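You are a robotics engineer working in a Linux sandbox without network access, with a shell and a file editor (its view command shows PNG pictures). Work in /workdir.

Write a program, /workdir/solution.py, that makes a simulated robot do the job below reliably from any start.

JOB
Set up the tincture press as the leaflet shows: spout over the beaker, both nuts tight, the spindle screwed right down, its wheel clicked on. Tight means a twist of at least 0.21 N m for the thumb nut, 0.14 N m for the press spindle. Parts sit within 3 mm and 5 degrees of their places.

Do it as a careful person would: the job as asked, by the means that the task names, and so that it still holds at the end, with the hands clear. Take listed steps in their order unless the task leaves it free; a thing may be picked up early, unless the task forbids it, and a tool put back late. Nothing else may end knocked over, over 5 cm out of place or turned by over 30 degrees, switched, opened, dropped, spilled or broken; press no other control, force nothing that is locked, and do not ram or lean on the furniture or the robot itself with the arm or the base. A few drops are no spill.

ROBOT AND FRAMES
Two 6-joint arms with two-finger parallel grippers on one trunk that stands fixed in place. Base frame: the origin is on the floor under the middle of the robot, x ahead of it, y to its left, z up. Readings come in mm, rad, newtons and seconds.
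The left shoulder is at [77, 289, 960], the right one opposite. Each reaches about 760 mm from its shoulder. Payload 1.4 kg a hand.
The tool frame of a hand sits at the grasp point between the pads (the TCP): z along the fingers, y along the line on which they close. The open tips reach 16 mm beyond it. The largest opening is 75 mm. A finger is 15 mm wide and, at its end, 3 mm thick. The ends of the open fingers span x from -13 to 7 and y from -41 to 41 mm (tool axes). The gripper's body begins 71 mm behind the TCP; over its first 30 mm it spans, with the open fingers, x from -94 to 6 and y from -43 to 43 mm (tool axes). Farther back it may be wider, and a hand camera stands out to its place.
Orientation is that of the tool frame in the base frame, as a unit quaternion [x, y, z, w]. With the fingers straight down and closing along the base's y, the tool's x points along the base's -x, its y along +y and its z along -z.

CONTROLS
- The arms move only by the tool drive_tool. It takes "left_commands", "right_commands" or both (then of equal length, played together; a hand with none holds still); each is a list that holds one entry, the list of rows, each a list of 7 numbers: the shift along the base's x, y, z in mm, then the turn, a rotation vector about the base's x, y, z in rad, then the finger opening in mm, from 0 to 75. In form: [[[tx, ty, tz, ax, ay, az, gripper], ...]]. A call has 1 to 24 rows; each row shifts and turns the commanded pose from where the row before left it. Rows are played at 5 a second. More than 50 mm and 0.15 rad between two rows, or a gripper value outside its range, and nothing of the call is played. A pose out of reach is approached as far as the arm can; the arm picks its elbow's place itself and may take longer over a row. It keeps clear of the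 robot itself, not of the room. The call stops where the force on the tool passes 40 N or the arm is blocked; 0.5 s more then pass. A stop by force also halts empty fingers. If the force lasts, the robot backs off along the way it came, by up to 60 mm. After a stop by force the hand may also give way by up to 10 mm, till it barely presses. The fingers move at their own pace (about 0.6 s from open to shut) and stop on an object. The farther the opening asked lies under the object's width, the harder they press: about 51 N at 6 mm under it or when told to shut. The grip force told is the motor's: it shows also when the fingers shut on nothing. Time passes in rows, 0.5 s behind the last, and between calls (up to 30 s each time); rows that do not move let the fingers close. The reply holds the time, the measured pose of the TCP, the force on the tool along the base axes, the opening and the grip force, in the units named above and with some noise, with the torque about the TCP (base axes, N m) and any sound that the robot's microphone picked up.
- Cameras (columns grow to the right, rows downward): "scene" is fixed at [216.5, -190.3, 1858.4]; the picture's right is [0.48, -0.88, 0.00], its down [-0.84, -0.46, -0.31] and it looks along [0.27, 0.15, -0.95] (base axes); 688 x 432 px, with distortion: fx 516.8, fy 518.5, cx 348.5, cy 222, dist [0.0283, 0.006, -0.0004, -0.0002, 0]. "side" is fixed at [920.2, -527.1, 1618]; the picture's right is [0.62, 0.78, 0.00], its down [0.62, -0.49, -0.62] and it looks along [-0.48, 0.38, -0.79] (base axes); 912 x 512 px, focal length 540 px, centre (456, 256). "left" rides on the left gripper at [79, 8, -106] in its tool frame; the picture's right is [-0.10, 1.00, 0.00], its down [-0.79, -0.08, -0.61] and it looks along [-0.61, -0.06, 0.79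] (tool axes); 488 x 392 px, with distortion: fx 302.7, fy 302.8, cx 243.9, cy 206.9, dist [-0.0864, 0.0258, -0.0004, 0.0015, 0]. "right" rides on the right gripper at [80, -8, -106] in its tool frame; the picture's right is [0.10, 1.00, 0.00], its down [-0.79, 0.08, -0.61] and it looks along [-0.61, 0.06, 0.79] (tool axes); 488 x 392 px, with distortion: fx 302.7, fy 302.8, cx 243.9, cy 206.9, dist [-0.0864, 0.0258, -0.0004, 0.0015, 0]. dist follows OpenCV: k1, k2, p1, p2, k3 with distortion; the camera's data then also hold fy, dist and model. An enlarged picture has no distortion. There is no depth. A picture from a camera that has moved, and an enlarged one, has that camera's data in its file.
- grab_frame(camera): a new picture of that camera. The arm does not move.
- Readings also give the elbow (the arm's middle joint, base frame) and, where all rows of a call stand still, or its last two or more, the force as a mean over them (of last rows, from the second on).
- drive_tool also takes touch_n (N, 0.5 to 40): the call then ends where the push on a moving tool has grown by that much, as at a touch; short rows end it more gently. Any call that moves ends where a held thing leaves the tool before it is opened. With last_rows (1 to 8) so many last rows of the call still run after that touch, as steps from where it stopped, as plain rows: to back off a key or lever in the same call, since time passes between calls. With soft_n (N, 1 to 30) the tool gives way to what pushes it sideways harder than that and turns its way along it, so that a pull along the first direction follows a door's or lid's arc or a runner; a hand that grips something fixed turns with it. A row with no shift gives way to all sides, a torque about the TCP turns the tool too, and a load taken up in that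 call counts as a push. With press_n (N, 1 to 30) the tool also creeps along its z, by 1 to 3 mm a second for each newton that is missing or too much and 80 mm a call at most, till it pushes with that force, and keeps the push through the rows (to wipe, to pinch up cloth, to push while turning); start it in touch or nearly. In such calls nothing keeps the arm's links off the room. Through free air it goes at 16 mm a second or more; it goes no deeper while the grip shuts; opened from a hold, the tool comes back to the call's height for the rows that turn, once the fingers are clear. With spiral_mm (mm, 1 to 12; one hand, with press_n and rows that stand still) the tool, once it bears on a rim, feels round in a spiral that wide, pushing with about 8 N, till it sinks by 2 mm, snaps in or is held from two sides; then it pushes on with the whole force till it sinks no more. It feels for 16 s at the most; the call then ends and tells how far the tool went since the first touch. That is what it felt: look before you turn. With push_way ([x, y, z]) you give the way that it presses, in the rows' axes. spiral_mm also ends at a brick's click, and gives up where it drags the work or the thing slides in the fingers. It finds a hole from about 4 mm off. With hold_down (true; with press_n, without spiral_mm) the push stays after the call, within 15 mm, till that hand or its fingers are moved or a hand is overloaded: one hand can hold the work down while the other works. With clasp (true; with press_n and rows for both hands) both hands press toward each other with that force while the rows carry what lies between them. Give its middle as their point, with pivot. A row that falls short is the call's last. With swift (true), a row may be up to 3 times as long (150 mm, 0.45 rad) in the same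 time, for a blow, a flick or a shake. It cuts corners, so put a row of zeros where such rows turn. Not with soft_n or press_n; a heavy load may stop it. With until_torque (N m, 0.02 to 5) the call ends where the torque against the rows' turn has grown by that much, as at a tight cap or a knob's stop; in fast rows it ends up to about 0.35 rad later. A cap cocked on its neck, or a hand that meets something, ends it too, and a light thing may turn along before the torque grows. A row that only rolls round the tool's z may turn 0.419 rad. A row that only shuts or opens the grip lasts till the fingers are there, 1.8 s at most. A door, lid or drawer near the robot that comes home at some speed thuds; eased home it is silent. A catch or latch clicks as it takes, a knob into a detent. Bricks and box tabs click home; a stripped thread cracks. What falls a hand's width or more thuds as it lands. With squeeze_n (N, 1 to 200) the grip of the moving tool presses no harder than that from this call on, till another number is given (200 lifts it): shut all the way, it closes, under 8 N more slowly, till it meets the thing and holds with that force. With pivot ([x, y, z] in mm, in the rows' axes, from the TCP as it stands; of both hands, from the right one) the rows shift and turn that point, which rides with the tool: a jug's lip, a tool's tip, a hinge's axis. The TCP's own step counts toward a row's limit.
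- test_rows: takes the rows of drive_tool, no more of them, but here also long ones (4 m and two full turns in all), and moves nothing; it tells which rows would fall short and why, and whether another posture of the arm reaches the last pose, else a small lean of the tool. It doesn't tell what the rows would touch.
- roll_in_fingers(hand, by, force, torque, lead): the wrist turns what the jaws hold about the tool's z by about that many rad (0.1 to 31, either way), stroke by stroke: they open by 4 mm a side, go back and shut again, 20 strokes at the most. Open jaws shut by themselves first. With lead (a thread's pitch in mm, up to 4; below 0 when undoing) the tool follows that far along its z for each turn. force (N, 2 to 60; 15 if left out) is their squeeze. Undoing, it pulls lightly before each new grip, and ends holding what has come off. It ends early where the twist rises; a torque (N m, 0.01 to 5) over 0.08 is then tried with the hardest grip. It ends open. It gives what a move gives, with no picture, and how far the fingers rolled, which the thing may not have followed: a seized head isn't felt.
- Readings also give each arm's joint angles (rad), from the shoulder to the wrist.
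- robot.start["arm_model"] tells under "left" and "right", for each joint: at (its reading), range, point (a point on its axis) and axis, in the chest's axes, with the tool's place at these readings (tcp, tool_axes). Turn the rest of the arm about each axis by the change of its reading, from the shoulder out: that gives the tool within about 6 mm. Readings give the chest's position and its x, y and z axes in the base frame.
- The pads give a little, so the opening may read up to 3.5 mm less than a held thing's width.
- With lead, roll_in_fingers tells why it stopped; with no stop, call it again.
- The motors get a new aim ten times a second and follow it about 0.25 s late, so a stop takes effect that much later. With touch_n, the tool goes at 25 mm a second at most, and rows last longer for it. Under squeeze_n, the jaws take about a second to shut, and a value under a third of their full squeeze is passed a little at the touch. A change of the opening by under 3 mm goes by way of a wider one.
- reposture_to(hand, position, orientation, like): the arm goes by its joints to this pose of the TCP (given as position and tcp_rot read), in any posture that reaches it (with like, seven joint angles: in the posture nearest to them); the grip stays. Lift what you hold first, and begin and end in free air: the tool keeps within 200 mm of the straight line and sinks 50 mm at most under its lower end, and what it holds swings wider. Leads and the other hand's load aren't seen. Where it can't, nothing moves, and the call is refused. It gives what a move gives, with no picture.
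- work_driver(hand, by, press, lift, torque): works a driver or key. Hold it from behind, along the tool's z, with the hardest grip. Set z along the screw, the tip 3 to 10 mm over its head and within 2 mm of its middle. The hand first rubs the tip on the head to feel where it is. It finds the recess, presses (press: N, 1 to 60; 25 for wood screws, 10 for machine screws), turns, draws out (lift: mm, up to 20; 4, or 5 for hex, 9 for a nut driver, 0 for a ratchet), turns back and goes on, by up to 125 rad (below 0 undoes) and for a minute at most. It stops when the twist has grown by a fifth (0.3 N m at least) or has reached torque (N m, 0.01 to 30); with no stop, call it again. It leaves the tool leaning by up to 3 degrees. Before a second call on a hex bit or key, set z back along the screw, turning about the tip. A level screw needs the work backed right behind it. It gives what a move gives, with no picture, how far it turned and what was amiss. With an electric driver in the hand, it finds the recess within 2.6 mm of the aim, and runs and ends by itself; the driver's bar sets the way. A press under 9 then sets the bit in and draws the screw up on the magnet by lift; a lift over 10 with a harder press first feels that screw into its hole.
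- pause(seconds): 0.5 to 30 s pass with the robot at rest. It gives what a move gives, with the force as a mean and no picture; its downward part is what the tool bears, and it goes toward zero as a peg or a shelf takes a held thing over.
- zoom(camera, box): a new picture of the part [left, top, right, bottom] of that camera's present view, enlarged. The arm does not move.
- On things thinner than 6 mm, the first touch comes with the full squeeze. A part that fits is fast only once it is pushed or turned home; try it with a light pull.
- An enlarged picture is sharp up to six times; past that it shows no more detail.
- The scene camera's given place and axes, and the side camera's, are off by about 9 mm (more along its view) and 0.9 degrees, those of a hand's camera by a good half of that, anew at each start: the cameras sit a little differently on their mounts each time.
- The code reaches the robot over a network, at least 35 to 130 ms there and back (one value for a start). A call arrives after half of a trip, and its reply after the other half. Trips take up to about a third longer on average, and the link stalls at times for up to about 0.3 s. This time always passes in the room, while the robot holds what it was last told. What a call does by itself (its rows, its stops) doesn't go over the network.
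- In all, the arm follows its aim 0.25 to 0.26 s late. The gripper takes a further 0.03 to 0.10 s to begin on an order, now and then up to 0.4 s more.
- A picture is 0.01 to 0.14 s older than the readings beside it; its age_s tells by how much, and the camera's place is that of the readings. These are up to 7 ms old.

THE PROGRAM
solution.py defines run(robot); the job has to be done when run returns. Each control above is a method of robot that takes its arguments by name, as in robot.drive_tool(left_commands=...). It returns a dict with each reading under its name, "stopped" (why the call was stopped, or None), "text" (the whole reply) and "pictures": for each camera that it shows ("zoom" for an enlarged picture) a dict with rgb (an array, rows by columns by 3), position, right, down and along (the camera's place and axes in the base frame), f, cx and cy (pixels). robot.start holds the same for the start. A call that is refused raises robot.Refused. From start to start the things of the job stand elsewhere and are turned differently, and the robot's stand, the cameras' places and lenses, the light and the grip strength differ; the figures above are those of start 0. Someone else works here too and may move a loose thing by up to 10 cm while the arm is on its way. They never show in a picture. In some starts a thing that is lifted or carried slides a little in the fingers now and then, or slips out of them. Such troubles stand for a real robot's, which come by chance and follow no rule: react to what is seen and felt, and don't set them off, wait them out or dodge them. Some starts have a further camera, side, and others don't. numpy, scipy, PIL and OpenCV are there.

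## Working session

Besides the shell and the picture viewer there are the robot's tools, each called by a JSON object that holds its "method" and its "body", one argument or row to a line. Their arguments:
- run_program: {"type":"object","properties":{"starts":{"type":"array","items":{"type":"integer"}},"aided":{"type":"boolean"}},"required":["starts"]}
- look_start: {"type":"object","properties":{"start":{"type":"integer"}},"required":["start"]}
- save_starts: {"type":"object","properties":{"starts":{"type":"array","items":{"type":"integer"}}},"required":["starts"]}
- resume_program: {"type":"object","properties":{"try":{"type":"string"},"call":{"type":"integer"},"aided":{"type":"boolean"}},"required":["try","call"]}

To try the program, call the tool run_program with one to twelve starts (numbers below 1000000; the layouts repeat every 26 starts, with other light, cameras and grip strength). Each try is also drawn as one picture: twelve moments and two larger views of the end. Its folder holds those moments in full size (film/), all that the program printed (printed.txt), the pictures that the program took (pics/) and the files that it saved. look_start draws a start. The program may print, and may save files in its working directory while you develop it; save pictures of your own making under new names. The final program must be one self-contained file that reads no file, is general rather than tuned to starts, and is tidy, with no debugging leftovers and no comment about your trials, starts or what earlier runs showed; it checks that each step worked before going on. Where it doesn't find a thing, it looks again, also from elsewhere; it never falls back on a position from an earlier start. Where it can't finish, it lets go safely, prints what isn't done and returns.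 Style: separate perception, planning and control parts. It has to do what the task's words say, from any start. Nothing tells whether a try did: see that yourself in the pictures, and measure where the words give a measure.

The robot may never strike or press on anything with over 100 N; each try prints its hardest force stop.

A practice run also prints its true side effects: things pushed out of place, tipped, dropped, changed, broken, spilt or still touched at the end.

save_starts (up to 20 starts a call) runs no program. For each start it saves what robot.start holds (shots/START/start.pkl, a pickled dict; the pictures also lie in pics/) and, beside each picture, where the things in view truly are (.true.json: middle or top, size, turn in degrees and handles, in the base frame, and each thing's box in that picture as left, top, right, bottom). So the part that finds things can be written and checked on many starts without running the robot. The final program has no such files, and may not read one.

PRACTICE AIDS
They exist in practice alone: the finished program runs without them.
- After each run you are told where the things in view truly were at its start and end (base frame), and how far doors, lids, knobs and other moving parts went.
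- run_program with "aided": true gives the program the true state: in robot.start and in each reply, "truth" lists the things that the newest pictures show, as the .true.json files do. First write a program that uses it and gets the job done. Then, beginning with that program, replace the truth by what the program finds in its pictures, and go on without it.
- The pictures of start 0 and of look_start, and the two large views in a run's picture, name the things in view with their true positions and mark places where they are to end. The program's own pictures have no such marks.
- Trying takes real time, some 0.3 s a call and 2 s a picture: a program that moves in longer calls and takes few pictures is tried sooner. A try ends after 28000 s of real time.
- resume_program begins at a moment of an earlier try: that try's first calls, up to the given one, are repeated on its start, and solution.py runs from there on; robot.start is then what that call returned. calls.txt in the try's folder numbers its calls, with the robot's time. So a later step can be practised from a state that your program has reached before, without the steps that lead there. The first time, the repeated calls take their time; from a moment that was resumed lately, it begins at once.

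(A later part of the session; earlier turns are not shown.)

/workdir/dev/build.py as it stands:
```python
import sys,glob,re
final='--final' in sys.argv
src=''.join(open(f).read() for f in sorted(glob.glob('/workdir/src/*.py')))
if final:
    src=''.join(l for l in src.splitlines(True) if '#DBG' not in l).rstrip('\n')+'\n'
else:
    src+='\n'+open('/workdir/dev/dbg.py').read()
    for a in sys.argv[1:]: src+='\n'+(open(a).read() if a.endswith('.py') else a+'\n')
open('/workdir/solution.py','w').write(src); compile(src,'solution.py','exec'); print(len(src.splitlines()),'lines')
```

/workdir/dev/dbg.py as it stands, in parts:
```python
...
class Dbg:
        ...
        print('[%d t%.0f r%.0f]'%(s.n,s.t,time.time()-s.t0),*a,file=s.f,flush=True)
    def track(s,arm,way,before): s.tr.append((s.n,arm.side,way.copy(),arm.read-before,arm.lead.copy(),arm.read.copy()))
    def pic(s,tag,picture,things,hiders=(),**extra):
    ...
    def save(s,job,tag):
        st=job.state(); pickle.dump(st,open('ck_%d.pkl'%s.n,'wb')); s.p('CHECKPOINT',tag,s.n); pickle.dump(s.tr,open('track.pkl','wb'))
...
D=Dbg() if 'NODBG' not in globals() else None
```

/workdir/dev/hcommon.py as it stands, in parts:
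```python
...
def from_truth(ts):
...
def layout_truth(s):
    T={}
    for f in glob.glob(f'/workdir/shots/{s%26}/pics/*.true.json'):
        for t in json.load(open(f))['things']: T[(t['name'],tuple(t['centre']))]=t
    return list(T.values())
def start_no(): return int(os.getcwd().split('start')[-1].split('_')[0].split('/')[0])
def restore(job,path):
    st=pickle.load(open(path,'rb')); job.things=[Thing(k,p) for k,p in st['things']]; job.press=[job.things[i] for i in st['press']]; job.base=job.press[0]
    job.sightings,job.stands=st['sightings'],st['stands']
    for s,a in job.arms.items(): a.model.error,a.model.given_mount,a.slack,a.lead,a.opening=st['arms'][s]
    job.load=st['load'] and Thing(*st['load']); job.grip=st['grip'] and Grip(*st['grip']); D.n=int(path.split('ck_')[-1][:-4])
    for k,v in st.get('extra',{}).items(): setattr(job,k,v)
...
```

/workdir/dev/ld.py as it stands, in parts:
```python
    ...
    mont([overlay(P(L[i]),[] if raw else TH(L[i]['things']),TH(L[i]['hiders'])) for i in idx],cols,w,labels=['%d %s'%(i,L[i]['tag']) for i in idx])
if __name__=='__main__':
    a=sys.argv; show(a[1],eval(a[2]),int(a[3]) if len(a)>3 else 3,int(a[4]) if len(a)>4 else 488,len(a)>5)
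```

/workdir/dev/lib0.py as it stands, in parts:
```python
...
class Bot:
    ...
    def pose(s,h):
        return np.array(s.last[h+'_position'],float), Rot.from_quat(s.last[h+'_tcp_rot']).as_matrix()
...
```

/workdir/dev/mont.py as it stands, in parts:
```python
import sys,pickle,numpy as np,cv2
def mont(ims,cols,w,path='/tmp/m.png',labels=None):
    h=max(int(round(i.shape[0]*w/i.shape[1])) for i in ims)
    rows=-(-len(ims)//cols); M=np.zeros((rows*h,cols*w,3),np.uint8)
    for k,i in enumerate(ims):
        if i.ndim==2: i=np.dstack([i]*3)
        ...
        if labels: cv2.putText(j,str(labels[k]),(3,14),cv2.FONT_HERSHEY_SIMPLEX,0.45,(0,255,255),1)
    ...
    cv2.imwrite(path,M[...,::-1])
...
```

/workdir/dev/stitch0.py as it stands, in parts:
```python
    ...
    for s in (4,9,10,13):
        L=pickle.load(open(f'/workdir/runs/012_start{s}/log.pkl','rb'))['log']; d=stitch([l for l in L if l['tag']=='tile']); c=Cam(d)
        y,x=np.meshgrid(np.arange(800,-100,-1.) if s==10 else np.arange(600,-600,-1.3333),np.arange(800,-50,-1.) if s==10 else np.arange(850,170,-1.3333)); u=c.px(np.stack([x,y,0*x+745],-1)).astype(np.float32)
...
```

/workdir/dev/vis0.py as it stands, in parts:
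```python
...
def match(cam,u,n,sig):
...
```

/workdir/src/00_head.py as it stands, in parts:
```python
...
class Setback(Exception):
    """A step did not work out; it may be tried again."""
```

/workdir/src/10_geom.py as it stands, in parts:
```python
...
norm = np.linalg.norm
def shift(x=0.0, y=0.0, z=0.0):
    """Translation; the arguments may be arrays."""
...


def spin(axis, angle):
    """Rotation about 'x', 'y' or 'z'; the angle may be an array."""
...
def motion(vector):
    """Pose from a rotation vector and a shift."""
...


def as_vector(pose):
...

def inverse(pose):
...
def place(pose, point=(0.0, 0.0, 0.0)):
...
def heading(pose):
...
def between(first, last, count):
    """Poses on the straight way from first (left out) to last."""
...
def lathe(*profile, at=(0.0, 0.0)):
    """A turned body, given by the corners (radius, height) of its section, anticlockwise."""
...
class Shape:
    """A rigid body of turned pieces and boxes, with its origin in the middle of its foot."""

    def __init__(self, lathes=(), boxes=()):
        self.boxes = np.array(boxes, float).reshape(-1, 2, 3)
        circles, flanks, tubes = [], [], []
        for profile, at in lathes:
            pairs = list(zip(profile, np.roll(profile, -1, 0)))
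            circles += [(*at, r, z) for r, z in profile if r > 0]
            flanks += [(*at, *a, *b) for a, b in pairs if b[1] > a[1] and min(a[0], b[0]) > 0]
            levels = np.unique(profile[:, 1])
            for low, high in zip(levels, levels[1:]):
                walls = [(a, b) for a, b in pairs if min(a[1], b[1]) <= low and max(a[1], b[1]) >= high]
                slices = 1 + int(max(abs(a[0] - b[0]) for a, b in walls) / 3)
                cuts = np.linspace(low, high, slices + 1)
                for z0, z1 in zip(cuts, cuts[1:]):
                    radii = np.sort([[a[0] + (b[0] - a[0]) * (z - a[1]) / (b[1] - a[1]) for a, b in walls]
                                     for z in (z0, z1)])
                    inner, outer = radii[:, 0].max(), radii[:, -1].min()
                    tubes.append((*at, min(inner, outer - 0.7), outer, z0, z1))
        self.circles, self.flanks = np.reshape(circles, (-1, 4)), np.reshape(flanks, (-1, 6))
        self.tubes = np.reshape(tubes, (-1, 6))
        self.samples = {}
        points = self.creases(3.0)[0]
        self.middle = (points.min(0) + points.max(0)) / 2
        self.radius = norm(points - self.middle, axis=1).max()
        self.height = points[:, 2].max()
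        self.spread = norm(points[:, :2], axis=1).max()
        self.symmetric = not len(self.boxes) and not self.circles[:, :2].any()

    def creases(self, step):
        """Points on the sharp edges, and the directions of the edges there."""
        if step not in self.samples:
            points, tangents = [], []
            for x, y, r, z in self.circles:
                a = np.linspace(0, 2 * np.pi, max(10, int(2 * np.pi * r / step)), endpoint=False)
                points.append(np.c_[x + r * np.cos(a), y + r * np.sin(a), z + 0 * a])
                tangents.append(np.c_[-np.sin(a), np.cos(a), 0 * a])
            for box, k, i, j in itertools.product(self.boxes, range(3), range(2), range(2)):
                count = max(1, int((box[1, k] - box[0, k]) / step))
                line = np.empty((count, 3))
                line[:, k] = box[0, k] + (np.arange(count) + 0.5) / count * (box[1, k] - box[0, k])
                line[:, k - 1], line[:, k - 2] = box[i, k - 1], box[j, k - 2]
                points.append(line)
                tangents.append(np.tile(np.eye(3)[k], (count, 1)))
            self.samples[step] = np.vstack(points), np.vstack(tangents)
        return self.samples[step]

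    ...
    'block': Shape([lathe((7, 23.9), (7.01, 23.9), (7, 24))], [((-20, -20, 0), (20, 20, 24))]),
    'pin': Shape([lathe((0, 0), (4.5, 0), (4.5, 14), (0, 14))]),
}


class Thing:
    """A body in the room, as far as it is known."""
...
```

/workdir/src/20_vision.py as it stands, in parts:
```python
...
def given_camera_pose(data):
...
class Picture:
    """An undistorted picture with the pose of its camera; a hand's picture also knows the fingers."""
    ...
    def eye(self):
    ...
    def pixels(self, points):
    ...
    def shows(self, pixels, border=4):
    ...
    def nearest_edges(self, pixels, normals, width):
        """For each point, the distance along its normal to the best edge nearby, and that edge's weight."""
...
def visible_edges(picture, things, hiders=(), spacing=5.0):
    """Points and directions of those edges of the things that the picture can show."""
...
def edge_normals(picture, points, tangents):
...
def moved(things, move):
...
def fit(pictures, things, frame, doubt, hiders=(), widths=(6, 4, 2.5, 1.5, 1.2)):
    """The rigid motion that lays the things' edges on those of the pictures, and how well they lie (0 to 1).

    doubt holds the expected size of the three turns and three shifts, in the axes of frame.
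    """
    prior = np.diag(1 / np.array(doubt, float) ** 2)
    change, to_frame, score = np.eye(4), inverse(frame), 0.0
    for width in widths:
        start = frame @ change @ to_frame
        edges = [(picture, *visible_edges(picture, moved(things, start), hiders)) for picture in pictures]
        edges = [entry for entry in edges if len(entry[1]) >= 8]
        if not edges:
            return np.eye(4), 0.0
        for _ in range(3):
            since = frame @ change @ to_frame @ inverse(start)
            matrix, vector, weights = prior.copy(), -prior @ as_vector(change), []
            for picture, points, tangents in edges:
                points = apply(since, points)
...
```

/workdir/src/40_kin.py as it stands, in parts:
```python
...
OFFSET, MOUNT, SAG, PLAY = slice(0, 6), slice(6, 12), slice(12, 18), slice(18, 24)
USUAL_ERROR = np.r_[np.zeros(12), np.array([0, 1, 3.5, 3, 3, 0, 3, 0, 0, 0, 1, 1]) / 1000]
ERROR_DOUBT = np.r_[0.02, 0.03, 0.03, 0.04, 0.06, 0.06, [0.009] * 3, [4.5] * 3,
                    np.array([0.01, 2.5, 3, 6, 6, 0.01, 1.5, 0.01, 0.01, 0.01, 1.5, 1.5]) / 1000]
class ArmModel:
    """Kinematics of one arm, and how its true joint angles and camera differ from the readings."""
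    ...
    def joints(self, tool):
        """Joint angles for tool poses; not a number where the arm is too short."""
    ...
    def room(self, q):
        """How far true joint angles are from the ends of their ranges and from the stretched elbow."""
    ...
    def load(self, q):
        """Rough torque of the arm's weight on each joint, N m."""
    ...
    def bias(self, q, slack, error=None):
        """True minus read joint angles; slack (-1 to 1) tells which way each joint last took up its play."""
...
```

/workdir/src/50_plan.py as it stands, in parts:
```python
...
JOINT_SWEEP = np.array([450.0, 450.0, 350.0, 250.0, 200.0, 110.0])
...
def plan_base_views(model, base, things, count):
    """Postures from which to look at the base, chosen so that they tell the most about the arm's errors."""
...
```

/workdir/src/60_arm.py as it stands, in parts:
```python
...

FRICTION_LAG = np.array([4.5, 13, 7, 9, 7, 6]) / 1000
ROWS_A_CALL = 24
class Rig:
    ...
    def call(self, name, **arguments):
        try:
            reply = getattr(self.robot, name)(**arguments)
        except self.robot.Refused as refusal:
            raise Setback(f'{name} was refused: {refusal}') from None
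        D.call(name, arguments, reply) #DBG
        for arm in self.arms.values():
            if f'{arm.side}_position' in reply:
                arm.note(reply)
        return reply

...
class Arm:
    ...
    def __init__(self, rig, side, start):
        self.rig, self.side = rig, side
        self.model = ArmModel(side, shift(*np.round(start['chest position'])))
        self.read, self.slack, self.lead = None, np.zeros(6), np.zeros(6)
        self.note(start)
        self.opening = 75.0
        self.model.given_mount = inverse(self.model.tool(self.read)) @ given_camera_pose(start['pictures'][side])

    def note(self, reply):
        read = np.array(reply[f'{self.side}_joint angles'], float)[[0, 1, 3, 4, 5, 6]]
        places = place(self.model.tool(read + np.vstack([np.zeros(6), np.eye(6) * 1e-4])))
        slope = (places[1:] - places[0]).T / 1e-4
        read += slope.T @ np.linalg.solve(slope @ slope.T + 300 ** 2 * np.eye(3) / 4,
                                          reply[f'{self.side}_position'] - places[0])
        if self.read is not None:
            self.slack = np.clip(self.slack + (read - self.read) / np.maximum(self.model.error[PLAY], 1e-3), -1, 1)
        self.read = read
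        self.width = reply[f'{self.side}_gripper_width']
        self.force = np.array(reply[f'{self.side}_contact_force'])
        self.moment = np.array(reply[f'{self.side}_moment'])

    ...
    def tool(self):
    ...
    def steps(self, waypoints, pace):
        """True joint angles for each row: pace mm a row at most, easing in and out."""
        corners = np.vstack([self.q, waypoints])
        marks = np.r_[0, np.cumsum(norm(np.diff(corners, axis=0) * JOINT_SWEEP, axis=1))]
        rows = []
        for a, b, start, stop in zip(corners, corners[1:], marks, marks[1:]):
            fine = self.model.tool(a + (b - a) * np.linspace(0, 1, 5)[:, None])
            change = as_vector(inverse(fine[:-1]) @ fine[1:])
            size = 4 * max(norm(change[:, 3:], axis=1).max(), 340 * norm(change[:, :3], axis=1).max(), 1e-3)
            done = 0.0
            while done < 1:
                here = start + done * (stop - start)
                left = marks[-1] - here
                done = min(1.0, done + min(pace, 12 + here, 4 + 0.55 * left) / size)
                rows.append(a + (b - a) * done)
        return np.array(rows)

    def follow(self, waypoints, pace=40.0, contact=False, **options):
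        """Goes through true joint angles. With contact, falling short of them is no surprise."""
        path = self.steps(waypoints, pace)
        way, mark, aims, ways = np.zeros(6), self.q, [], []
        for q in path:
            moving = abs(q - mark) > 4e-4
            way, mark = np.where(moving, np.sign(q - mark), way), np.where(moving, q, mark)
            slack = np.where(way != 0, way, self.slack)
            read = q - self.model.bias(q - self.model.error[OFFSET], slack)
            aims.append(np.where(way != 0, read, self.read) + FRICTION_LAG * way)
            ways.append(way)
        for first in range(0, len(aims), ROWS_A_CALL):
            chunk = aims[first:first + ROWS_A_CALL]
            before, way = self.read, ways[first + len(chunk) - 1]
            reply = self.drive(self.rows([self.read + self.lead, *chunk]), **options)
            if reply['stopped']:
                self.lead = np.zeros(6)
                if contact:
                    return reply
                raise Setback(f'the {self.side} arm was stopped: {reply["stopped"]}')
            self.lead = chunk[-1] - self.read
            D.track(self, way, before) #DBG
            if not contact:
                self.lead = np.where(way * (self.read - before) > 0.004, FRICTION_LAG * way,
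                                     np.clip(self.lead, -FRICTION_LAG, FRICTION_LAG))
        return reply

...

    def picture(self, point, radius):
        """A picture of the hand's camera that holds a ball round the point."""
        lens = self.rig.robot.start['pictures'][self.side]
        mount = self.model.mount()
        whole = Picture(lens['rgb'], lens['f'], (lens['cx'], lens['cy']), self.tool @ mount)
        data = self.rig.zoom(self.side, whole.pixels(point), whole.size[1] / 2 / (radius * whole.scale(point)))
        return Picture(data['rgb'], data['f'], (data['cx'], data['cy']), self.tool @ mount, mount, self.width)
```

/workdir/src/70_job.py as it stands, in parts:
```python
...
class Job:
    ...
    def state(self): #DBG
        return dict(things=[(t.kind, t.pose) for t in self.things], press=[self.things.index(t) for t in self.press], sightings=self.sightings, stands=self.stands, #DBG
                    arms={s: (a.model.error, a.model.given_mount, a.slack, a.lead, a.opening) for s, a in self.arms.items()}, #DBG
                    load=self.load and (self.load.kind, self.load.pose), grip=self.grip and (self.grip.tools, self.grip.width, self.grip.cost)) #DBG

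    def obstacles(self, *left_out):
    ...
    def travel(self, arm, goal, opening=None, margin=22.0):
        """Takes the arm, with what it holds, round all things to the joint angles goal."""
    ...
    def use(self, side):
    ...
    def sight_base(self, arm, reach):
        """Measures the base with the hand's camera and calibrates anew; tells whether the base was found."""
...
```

View /tmp/m.png

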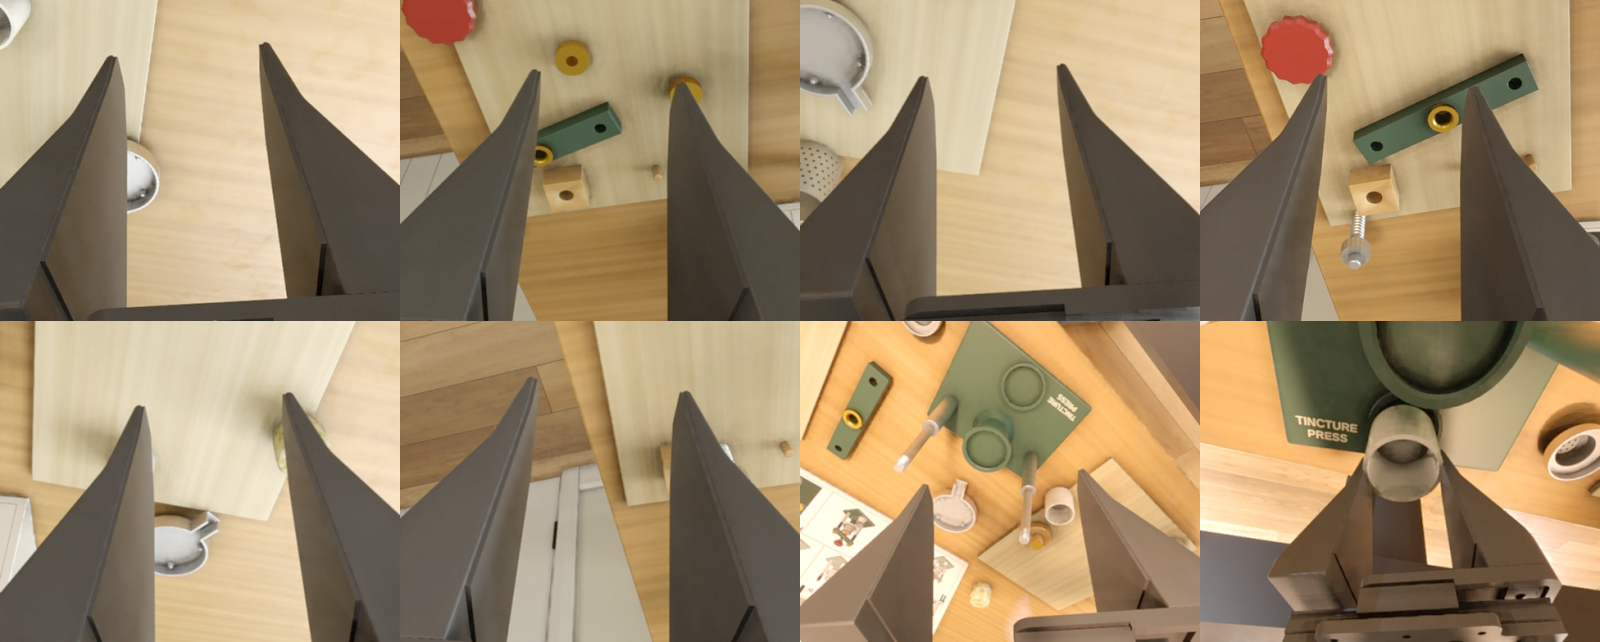

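```bash
cd /workdir && cat > /tmp/f.py <<'EOF'
exec(open('/workdir/dev/ld.py').read().split("if __name__")[0])
C=[]
for s in (2,3,4,6,8,9,10,12,13,14):
    L=pickle.load(open(f'/workdir/runs/012_start{s}/log.pkl','rb'))['log']
    for h,ls in(('left',L[:2]),('right',L[2:4])):
        m=ArmModel(h,shift(z=960)); ps=[]
        for l in ls:
            T=m.tool(np.array(l['read'][h+'_joint angles'])[[0,1,3,4,5,6]]); T[:3,3]=l['read'][h+'_position']
            ps.append((Picture(l['rgb'],l['f'],(l['cx'],l['cy']),inverse(T)@given_camera_pose(l)),l['read'][h+'_gripper_width']))
        C.append([ps,np.zeros(6),ps[0][0].pose.copy()])
print([p[1] for p in C[0][0]],np.std([c[2][:3,3]*[1,np.sign(c[2][1,3]),1] for c in C],0))
V=np.array([(7,3,16),(7,4.5,2),(7,6,-6),(7,14,-24),(7,22,-38), (-3,0,16),(-10,0,8),(-20,0,-4),(-33,0,-20),(-50,0,-39)],float); V0=V.copy()
SEG=[(0,1),(1,2),(2,3),(3,4),(5,6),(6,7),(7,8),(8,9),(0,5)]
t=(np.arange(10)+.5)/10
def pts(V,w):
    p=np.vstack([V[a]+t[:,None]*(V[b]-V[a]) for a,b in SEG[:-1]]+[V[0]+t[3:7,None]*([V[0,0],0,16]-V[0])]); d=np.vstack([np.tile((V[b]-V[a])/norm(V[b]-V[a]),(10,1)) for a,b in SEG[:-1]]+[np.tile([0,1.,0],(4,1))]); p=p+[0,w/2,0]
    return np.vstack([p,p*[1,-1,1]]),np.vstack([d,d*[1,-1,1]])
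free=[(0,1),(1,1),(2,1),(2,2),(3,1),(4,1),(5,0),(6,0),(7,0),(8,0),(9,0),(1,0),(2,0),(3,0),(4,0),(6,1),(7,1),(8,1),(9,1)]
for it,width in enumerate((25,25,18,18,12,12,8,8,5,5,3,3,2,2,1.5,1.5,1.5)):
    nf=len(free); n=nf+6*len(C); pr=np.r_[np.full(11,3.),np.full(8,1.),np.tile([.009]*3+[4.5]*3,len(C))]; H=np.diag(1/pr**2); b=-H@np.r_[[V[f]-V0[f] for f in free],np.ravel([c[1] for c in C])]; sc=[]
    for i,(ps,e,G) in enumerate(C):
        for pic,w in ps:
            pic.pose=G@motion(e); p,d=pts(V,w); u,nn=edge_normals(pic,p,d); off,wt=pic.nearest_edges(u,nn,width); ok=pic.shows(u); wt=wt*ok; sc.append(wt[ok].mean()); J=np.zeros((len(u),n))
            for k,f in enumerate(free):
                if it>3: W=V.copy(); W[f]+=.01; J[:,k]=((pic.pixels(pts(W,w)[0])-u)*nn).sum(1)*100
            for k in range(6):
                h=1e-4; pic.pose=G@motion(e+np.eye(6)[k]*h); J[:,nf+6*i+k]=((pic.pixels(p)-u)*nn).sum(1)/h
            pic.pose=G@motion(e); wt=wt/(1.5*width)**2; H+=J.T@(J*wt[:,None]); b+=J.T@(wt*off)
    x=np.linalg.solve(H,b)
    for k,f in enumerate(free): V[f]+=x[k]
    for i,c in enumerate(C): c[1]=c[1]+x[nf+6*i:nf+6*i+6]
print(np.round(sc,2)); print(V.round(2).tolist()); E=np.array([c[1] for c in C])*[1e3,1e3,1e3,1,1,1]; print(E.mean(0),E.std(0)); print(E[:6])
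ims=[]
for ps,e,G in C[:3]:
    pic,w=ps[1]; im=cv2.resize(((pic.rgb/255.)**.6*255).astype(np.uint8),None,fx=2,fy=2)
    for u in pic.pixels(pts(V,w)[0]): cv2.circle(im,tuple(((u+.5)*2-.5).round().astype(int)),2,(0,255,255),-1)
    ims.append(im)
mont(ims,3,520)
EOF
python3 /tmp/f.py
```

```text
[74.9, 40.0] [1.81 0.26 2.23]
[0.9  0.92 0.85 0.92 0.86 0.88 0.94 0.92 0.91 0.92 0.94 0.91 0.94 0.89 0.9  0.89 0.88 0.91 0.9  0.92 0.92 0.92 0.92 0.91 0.89 0.91 0.83 0.82 0.89 0.89 0.89 0.87 0.95 0.92 0.89 0.85 0.94 0.94 0.94
 0.91]
[[7.0, 2.68, 16.0], [7.01, 5.18, 2.0], [7.18, 7.43, -11.12], [7.38, 12.62, -24.0], [7.22, 18.65, -38.0], [-3.86, 0.0, 16.0], [-11.56, -0.02, 8.0], [-21.97, 0.3, -4.0], [-36.79, 1.42, -20.0], [-52.13, 2.18, -39.0]]
[ 0.98  0.13 -1.16  0.11 -2.18  0.21] [6.12 3.79 4.99 2.17 3.35 7.92]
[[-10.8    4.33   0.65   2.73   2.21   6.7 ]
 [ -0.87   4.3   -3.01  -2.75  -2.71  -0.63]
 [  3.33   2.69  -0.7   -0.12   1.92 -13.21]
 [ -7.51   1.31  -6.03   2.2    0.61   9.23]
 [ 11.64  -1.37  -6.72  -1.36  -4.45   0.12]
 [ 11.86   1.81 -10.    -1.9    0.61   4.57]]
```

View /tmp/m.png

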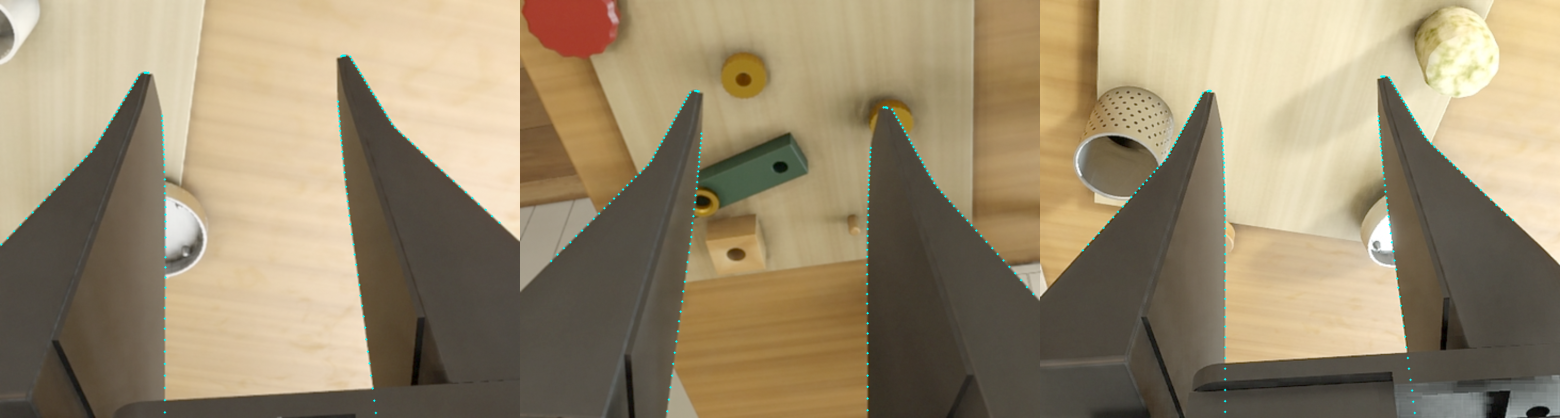

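```bash
cd /workdir && python3 - <<'EOF'
import re
s=open('src/60_arm.py').read()
a=s.index("    def follow(self"); b=s.index("    def picture(self")
s=s[:a]+'''    def follow(self, waypoints, pace=40.0, **options):
        """Goes through true joint angles, leading each moving joint by what its friction holds it back."""
        way, mark, aims = np.zeros(6), self.q, []
        for q in self.steps(waypoints, pace):
            moving = abs(q - mark) > 0.002
            way, mark = np.where(moving, np.sign(q - mark), way), np.where(moving, q, mark)
            read = q - self.model.bias(q - self.model.error[OFFSET], np.where(way != 0, way, self.slack))
            aims.append(np.where(way != 0, read + FRICTION_LAG * way, self.read))
        self.command(aims, **options)

    def command(self, aims, touch_n=None):
        """Sends the motors' aims. Returns whether the arm went to their end; only a touch may stop it."""
        for first in range(0, len(aims), ROWS_A_CALL):
            tools = self.model.tool(np.array([self.aim, *aims[first:first + ROWS_A_CALL]]))
            turns = Rotation.from_matrix(tools[1:, :3, :3] @ np.swapaxes(tools[:-1, :3, :3], 1, 2)).as_rotvec()
            rows = np.c_[np.diff(tools[:, :3, 3], axis=0), turns, np.full(len(turns), self.opening)]
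            parts = np.ceil(np.maximum(norm(rows[:, :3], axis=1) / 49.9, norm(turns, axis=1) / 0.1499) + 1e-9).astype(int)
            rows[:, :6] /= parts[:, None]
            rows = np.repeat(rows, parts, axis=0).tolist()
            for part in (rows[:ROWS_A_CALL], rows[ROWS_A_CALL:]):
                stopped = part and self.drive(part, **({'touch_n': touch_n} if touch_n else {}))['stopped']
                if stopped:
                    self.aim = self.read.copy()
                    if touch_n:
                        return False
                    raise Setback(f'the {self.side} arm was stopped: {stopped}')
            self.aim = np.array(aims[first:first + ROWS_A_CALL][-1])
            D.track(self) #DBG
        return True

    def drive(self, rows, **options):
        return self.rig.call('drive_tool', **{f'{self.side}_commands': [rows]}, **options)

    def line(self, goal):
        """Joint angles along the straight way to a tool pose."""
        change = as_vector(inverse(self.tool) @ goal)
        q = self.model.joints(between(self.tool, goal, 1 + int(max(norm(change[3:]) / 12, norm(change[:3]) / 0.1))))
        if self.model.room(q).min() < 0:
            raise Setback(f'the {self.side} arm does not reach')
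        return q

    def move(self, goal, pace=15.0, **options):
        self.follow(self.line(goal), pace, **options)

    def error(self, goal, point, q=None):
        """Turn and shift (base axes) from the tool to a pose, taken at a point that rides with the tool."""
        tool = self.model.tool(self.q if q is None else q)
        turn = Rotation.from_matrix(goal[:3, :3] @ np.swapaxes(tool[..., :3, :3], -1, -2)).as_rotvec()
        return np.concatenate([turn, place(goal, point) - place(tool, point)], -1)

    def nudge(self, goal, point, weights):
        """One fine step. A joint that moves at all stops a little at random, so as few as will do are moved."""
        error = self.error(goal, point) * weights
        slope = (error - self.error(goal, point, self.q + 1e-4 * np.eye(6)) * weights).T / 1e-4
        scatter = (slope ** 2).sum(0)
        best = np.inf, None
        for chosen in map(np.array, itertools.product((False, True), repeat=6)):
            step = np.zeros(6)
            columns = slope[:, chosen]
            step[chosen] = np.linalg.solve(columns.T @ columns + np.diag(0.004 * scatter[chosen]), columns.T @ error)
            cost = ((error - slope @ step) ** 2).sum() + (scatter * chosen).sum() * STICK_SLIP ** 2
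            best = min(best, (cost, tuple(step)))
        step = np.array(best[1])
        way = np.sign(step)
        step += self.model.error[PLAY] * (way - self.slack) * abs(way)
        aim = self.read + step + FRICTION_LAG * way * np.minimum(0.6 + abs(step) / 0.015, 1)
        self.command(np.linspace(self.aim, aim, 3)[1:])

    def settle(self, goal, point, weights, within, tries=5):
        """Nudges the tool till its weighted error is small; tells whether it is."""
        for _ in range(tries):
            D.p('   settle', self.error(goal, point) * [1e3, 1e3, 1e3, 1, 1, 1], norm(self.error(goal, point) * weights)) #DBG
            if norm(self.error(goal, point) * weights) < within:
                return True
            self.nudge(goal, point, weights)
        return norm(self.error(goal, point) * weights) < within

    def relax(self):
        """Takes the push off whatever the hand touches."""
        self.command([self.read])

    def set_fingers(self, opening, **options):
        self.opening = float(np.clip(opening, 0, 75))
        self.drive([[0.0] * 6 + [self.opening]], **options)

'''+s[b:]
s=s.replace("FRICTION_LAG = np.array([4.5, 13, 7, 9, 7, 6]) / 1000","FRICTION_LAG = np.array([4, 12, 7.5, 6.5, 5.5, 5.5]) / 1000\nSTICK_SLIP = 0.0025")
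s=s.replace("""        self.read, self.slack, self.lead = None, np.zeros(6), np.zeros(6)
        self.note(start)
""","""        self.read, self.slack = None, np.zeros(6)
        self.note(start)
        self.aim = self.read.copy()
""").replace("340 * norm(change[:, :3]","pace / 0.14 * norm(change[:, :3]" if 0 else "325 * norm(change[:, :3]")
open('src/60_arm.py','w').write(s)
s=open('src/40_kin.py').read()
s=s.replace("[0.009] * 3, [4.5] * 3,","[0.007] * 3, 3, 3, 8,")
open('src/40_kin.py','w').write(s)
s=open('src/10_geom.py').read()
s=s.replace("def __init__(self, lathes=(), boxes=()):\n        self.boxes = np.array(boxes, float).reshape(-1, 2, 3)",
"""def __init__(self, lathes=(), boxes=(), wires=()):
        self.boxes = np.array(boxes, float).reshape(-1, 2, 3)
        self.lines = [pair for wire in wires for pair in zip(np.array(wire, float), np.array(wire[1:], float))]
        for box, k, i, j in itertools.product(self.boxes, range(3), range(2), range(2)):
            line = box.copy()
            line[:, k - 1], line[:, k - 2] = box[i, k - 1], box[j, k - 2]
            self.lines.append(line)""")
a=s.index("            for box, k, i, j in itertools.product(self.boxes, range(3), range(2), range(2)):\n                count"); b=s.index("            self.samples[step] =")
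s=s[:a]+'''            for first, last in self.lines:
                count = max(1, int(norm(last - first) / step))
                points.append(first + (np.arange(count)[:, None] + 0.5) / count * (last - first))
                tangents.append(np.tile((last - first) / norm(last - first), (count, 1)))
'''+s[b:]
s=s.replace("A rigid body of turned pieces and boxes, with","A rigid body of turned pieces, boxes and further edges (wires), with")
s=s.replace("self.symmetric = not len(self.boxes) and","self.symmetric = not self.lines and")
s=s.replace("""    'pin': Shape([lathe((0, 0), (4.5, 0), (4.5, 14), (0, 14))]),
""","""    'pin': Shape([lathe((0, 0), (4.5, 0), (4.5, 14), (0, 14))]),
    'finger': Shape(wires=[[(5.8, 0, 15.1), (5.8, 2.7, 15.1), (5.8, 5.2, 1.1), (6, 7.4, -12), (6.2, 12.6, -24.9),
                            (6, 18.6, -38.9)],
                           [(-5.1, 0, 15.1), (-12.8, 0, 7.1), (-23.2, 0.3, -4.9), (-38, 1.4, -20.9), (-49, 2, -35)]]),
""")
open('src/10_geom.py','w').write(s)
s=open('src/20_vision.py').read()
s+='''def measure_mount(pictures, openings):
    """The camera's true pose in the tool frame from pictures of its fingers (posed in tool axes), and the match."""
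    mount, mirror = pictures[0].pose, np.diag([1.0, -1.0, 1.0, 1.0])
    fingers = [[Thing('finger', side @ shift(y=opening / 2)) for side in (np.eye(4), mirror)] for opening in openings]
    move, score = fit(pictures, fingers, mount, ERROR_DOUBT[MOUNT], widths=(25, 18, 12, 8, 5, 3, 2, 1.5))
    return inverse(move) @ mount, score


'''
s=s.replace("""        edges = [(picture, *visible_edges(picture, moved(things, start), hiders)) for picture in pictures]""",
"""        edges = [(picture, *visible_edges(picture, moved(group, start), hiders))
                 for picture, group in zip(pictures, groups)]""")
s=s.replace("""    change, to_frame, score = np.eye(4), inverse(frame), 0.0
""","""    groups = things if isinstance(things[0], list) else [things] * len(pictures)
    change, to_frame, score = np.eye(4), inverse(frame), 0.0
""").replace("""    doubt holds the expected size of the three turns and three shifts, in the axes of frame.
""","""    things may also hold a list for each picture. doubt holds the expected size of the three turns
    and three shifts, in the axes of frame.
""")
open('src/20_vision.py','w').write(s)
s=open('dev/dbg.py').read()
s=s.replace("def track(s,arm,way,before): s.tr.append((s.n,arm.side,way.copy(),arm.read-before,arm.lead.copy(),arm.read.copy()))","def track(s,arm): s.tr.append((s.n,arm.side,arm.aim.copy(),arm.read.copy(),arm.force,arm.moment))")
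open('dev/dbg.py','w').write(s)
EOF
sed -i 's/a\.slack, a\.lead, a\.opening/a.slack, a.aim, a.opening/' src/70_job.py; sed -i 's/a.slack,a.lead,a.opening/a.slack,a.aim,a.opening/' dev/hcommon.py
cat > dev/h3.py <<'EOF'
def run(robot):
  try:
    job=Job(robot); job.things=from_truth(layout_truth(start_no())); job.base=[t for t in job.things if t.kind=='base'][0]; job.press=[job.base]; rng=np.random.default_rng(0)
    job.stands.append((*place(job.base.pose)[:2], heading(job.base.pose))); out={}
    for side in job.arms:
        arm=job.use(side); ps,ws=[],[]
        views=plan_base_views(arm.model,job.base.pose,job.obstacles(),26); seen=0
        for w in (75,30):
            arm.set_fingers(w); p=arm.picture(place(arm.tool),45); p.pose,p.mount=arm.model.given_mount,None; ps.append(p); ws.append(arm.width)
        mt,sc=measure_mount(ps,ws); out[side]=as_vector(inverse(arm.model.given_mount)@mt); D.p('mount',sc,out[side]*[1e3,1e3,1e3,1,1,1]); arm.opening=75
        views=[v+rng.normal(size=6)*.02 for v in views]
        while views:
            view = views.pop(int(np.argmin([norm((q - arm.q) * JOINT_SWEEP) for q in views])))
            job.travel(arm, view, margin=40); seen += job.sight_base(arm, (70, 40, 25)[min(seen, 2)])
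    pickle.dump(out,open('mount.pkl','wb')); D.save(job,'cal')
    m=arm.model; home=shift(380,-330,880)@spin('z',np.pi)@spin('y',np.pi+.2); job.travel(arm,m.joints(home)); W=np.array([25,25,3,1,1,.3]); R=[]
    for k in range(14):
        goal=shift(*rng.normal(size=3)*[15,15,15])@home; arm.move(goal); e=[arm.error(goal,(0,0,30))]
        for i in range(4): arm.nudge(goal,(0,0,30),W); e.append(arm.error(goal,(0,0,30)))
        D.p('nudges',' '.join('%.2f'%norm(x*W) for x in e),e[0][3:])
    D.save(job,'end')
  except Exception: D.p(traceback.format_exc())
  print(D.n,D.t,time.time()-D.t0,D.tc)
EOF
python3 dev/build.py dev/hcommon.py dev/h3.py
```

```text
1361 lines
```

{"method": "run_program", "body": {
  "starts": [1,8,11],
  "aided": true
}}

```text
start 1: the program ran to its end; ended at 231 s after 135 calls; force stops 0; side effects: none; picture: runs/015_start1/film.png
truly, at the start (base frame, mm): press base middle [314.0, 43.0, 834.0], turned -83.0 degrees; porcelain beaker middle [360.0, 198.0, 769.0], turned -25.0 degrees; little strainer middle [293.0, -99.0, 751.0], turned -165.0 degrees; drip pan middle [497.0, 83.0, 751.0], turned -68.0 degrees; punched basket middle [300.0, 411.0, 776.0], turned -38.0 degrees; herb pouch middle [661.0, 271.0, 762.0], turned 147.0 degrees; wooden ram middle [440.0, 228.0, 765.0], turned -147.0 degrees; spacer sleeve middle [525.0, -300.0, 777.0], turned 72.0 degrees; spacer sleeve middle [454.0, -437.0, 769.0], turned 147.0 degrees; cross bar middle [468.0, -112.0, 750.0], turned -2.0 degrees; thumb nut middle [266.0, -217.0, 756.0], turned -41.0 degrees; thumb nut middle [368.0, -283.0, 756.0], turned 99.0 degrees; press spindle middle [547.0, -416.0, 781.0], turned 165.0 degrees; hand wheel middle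 [257.0, -351.0, 760.0], turned -80.0 degrees; screw parts board middle [411.0, -290.0, 756.0], turned -91.0 degrees; basket parts board middle [421.0, 321.0, 752.0], turned -90.0 degrees
truly, at the end (base frame, mm): press base middle [314.0, 43.0, 834.0], turned -83.0 degrees; porcelain beaker middle [360.0, 198.0, 769.0], turned -25.0 degrees; little strainer middle [293.0, -99.0, 751.0], turned -165.0 degrees; drip pan middle [497.0, 83.0, 751.0], turned -68.0 degrees; punched basket middle [300.0, 411.0, 776.0], turned -38.0 degrees; herb pouch middle [661.0, 271.0, 762.0], turned 147.0 degrees; wooden ram middle [440.0, 228.0, 765.0], turned -147.0 degrees; spacer sleeve middle [525.0, -300.0, 777.0], turned 72.0 degrees; spacer sleeve middle [454.0, -437.0, 769.0], turned 147.0 degrees; cross bar middle [468.0, -112.0, 750.0], turned -2.0 degrees; thumb nut middle [266.0, -217.0, 756.0], turned -41.0 degrees; thumb nut middle [368.0, -283.0, 756.0], turned 99.0 degrees; press spindle middle [547.0, -416.0, 781.0], turned 165.0 degrees; hand wheel middle [257.0, -351.0, 760.0], turned -80.0 degrees; screw parts board middle [411.0, -290.0, 756.0], turned -91.0 degrees; tincture press leaflet middle [721.0, -8.0, 873.0], turned -87.0 degrees
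135 231.4 384.4040615558624 {'drive_tool': 79, 'zoom': 56}

start 8: the program ran to its end; ended at 238 s after 120 calls; force stops 0; side effects: none; picture: runs/015_start8/film.png
truly, at the start (base frame, mm): press base middle [404.0, 27.0, 834.0], turned -37.0 degrees; porcelain beaker middle [409.0, 341.0, 769.0], turned 37.0 degrees; little strainer middle [541.0, 222.0, 751.0], turned -165.0 degrees; drip pan middle [602.0, 422.0, 755.0], turned 22.0 degrees; punched basket middle [515.0, 303.0, 776.0], turned -90.0 degrees; herb pouch middle [371.0, 474.0, 770.0], turned 145.0 degrees; wooden ram middle [518.0, 534.0, 757.0], turned 166.0 degrees; spacer sleeve middle [274.0, -152.0, 777.0], turned 176.0 degrees; spacer sleeve middle [488.0, -403.0, 769.0], turned 96.0 degrees; cross bar middle [440.0, -245.0, 758.0], turned -90.0 degrees; thumb nut middle [385.0, -139.0, 756.0], turned -133.0 degrees; thumb nut middle [283.0, -237.0, 756.0], turned 87.0 degrees; press spindle middle [525.0, -273.0, 781.0], turned -111.0 degrees; hand wheel middle [345.0, -322.0, 760.0], turned -139.0 degrees; basket parts board middle [415.0, 365.0, 752.0], turned -90.0 degrees; screw parts board middle [415.0, -245.0, 756.0], turned -90.0 degrees
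truly, at the end (base frame, mm): press base middle [404.0, 27.0, 834.0], turned -37.0 degrees; porcelain beaker middle [409.0, 341.0, 769.0], turned 37.0 degrees; little strainer middle [541.0, 222.0, 751.0], turned -165.0 degrees; drip pan middle [602.0, 422.0, 755.0], turned 22.0 degrees; punched basket middle [515.0, 303.0, 776.0], turned -90.0 degrees; herb pouch middle [371.0, 474.0, 770.0], turned 145.0 degrees; wooden ram middle [518.0, 534.0, 757.0], turned 166.0 degrees; spacer sleeve middle [274.0, -152.0, 777.0], turned 176.0 degrees; spacer sleeve middle [488.0, -403.0, 769.0], turned 96.0 degrees; cross bar middle [440.0, -245.0, 758.0], turned -90.0 degrees; thumb nut middle [385.0, -139.0, 756.0], turned -133.0 degrees; thumb nut middle [283.0, -237.0, 756.0], turned 87.0 degrees; press spindle middle [525.0, -273.0, 781.0], turned -111.0 degrees; hand wheel middle [345.0, -322.0, 760.0], turned -139.0 degrees; screw parts board middle [415.0, -245.0, 756.0], turned -90.0 degrees; tincture press leaflet middle [728.0, 13.0, 873.0], turned -98.0 degrees
120 238.5 401.41744685173035 {'drive_tool': 64, 'zoom': 56}

start 11: the program ran to its end; ended at 209 s after 119 calls; force stops 0; side effects: none; picture: runs/015_start11/film.png
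truly, at the start (base frame, mm): press base middle [465.0, -38.0, 834.0], turned -98.0 degrees; porcelain beaker middle [272.0, -10.0, 761.0], turned 177.0 degrees; little strainer middle [333.0, -116.0, 751.0], turned -7.0 degrees; drip pan middle [574.0, 365.0, 759.0], turned 115.0 degrees; punched basket middle [244.0, 313.0, 774.0], turned -99.0 degrees; herb pouch middle [451.0, 436.0, 762.0], turned 94.0 degrees; wooden ram middle [550.0, 166.0, 765.0], turned -54.0 degrees; spacer sleeve middle [492.0, -332.0, 777.0], turned -111.0 degrees; spacer sleeve middle [251.0, -129.0, 769.0], turned 73.0 degrees; cross bar middle [629.0, -409.0, 750.0], turned 85.0 degrees; thumb nut middle [287.0, -258.0, 756.0], turned 139.0 degrees; thumb nut middle [266.0, -362.0, 756.0], turned 86.0 degrees; press spindle middle [448.0, -391.0, 781.0], turned 47.0 degrees; hand wheel middle [415.0, -462.0, 760.0], turned -71.0 degrees; basket parts board middle [415.0, 265.0, 752.0], turned -90.0 degrees; screw parts board middle [415.0, -345.0, 756.0], turned -90.0 degrees
truly, at the end (base frame, mm): press base middle [465.0, -38.0, 834.0], turned -98.0 degrees; porcelain beaker middle [272.0, -10.0, 761.0], turned 177.0 degrees; little strainer middle [333.0, -116.0, 751.0], turned -7.0 degrees; drip pan middle [574.0, 365.0, 759.0], turned 115.0 degrees; punched basket middle [244.0, 313.0, 774.0], turned -99.0 degrees; herb pouch middle [451.0, 436.0, 762.0], turned 94.0 degrees; wooden ram middle [550.0, 166.0, 765.0], turned -54.0 degrees; spacer sleeve middle [492.0, -332.0, 777.0], turned -111.0 degrees; spacer sleeve middle [251.0, -129.0, 769.0], turned 73.0 degrees; cross bar middle [629.0, -409.0, 750.0], turned 85.0 degrees; thumb nut middle [287.0, -258.0,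 756.0], turned 139.0 degrees; thumb nut middle [266.0, -362.0, 756.0], turned 86.0 degrees; press spindle middle [448.0, -391.0, 781.0], turned 47.0 degrees; hand wheel middle [415.0, -462.0, 760.0], turned -71.0 degrees; screw parts board middle [415.0, -345.0, 756.0], turned -90.0 degrees; tincture press leaflet middle [737.0, -47.0, 873.0], turned -98.0 degrees
119 209.1 360.4133999347687 {'drive_tool': 63, 'zoom': 56}
```

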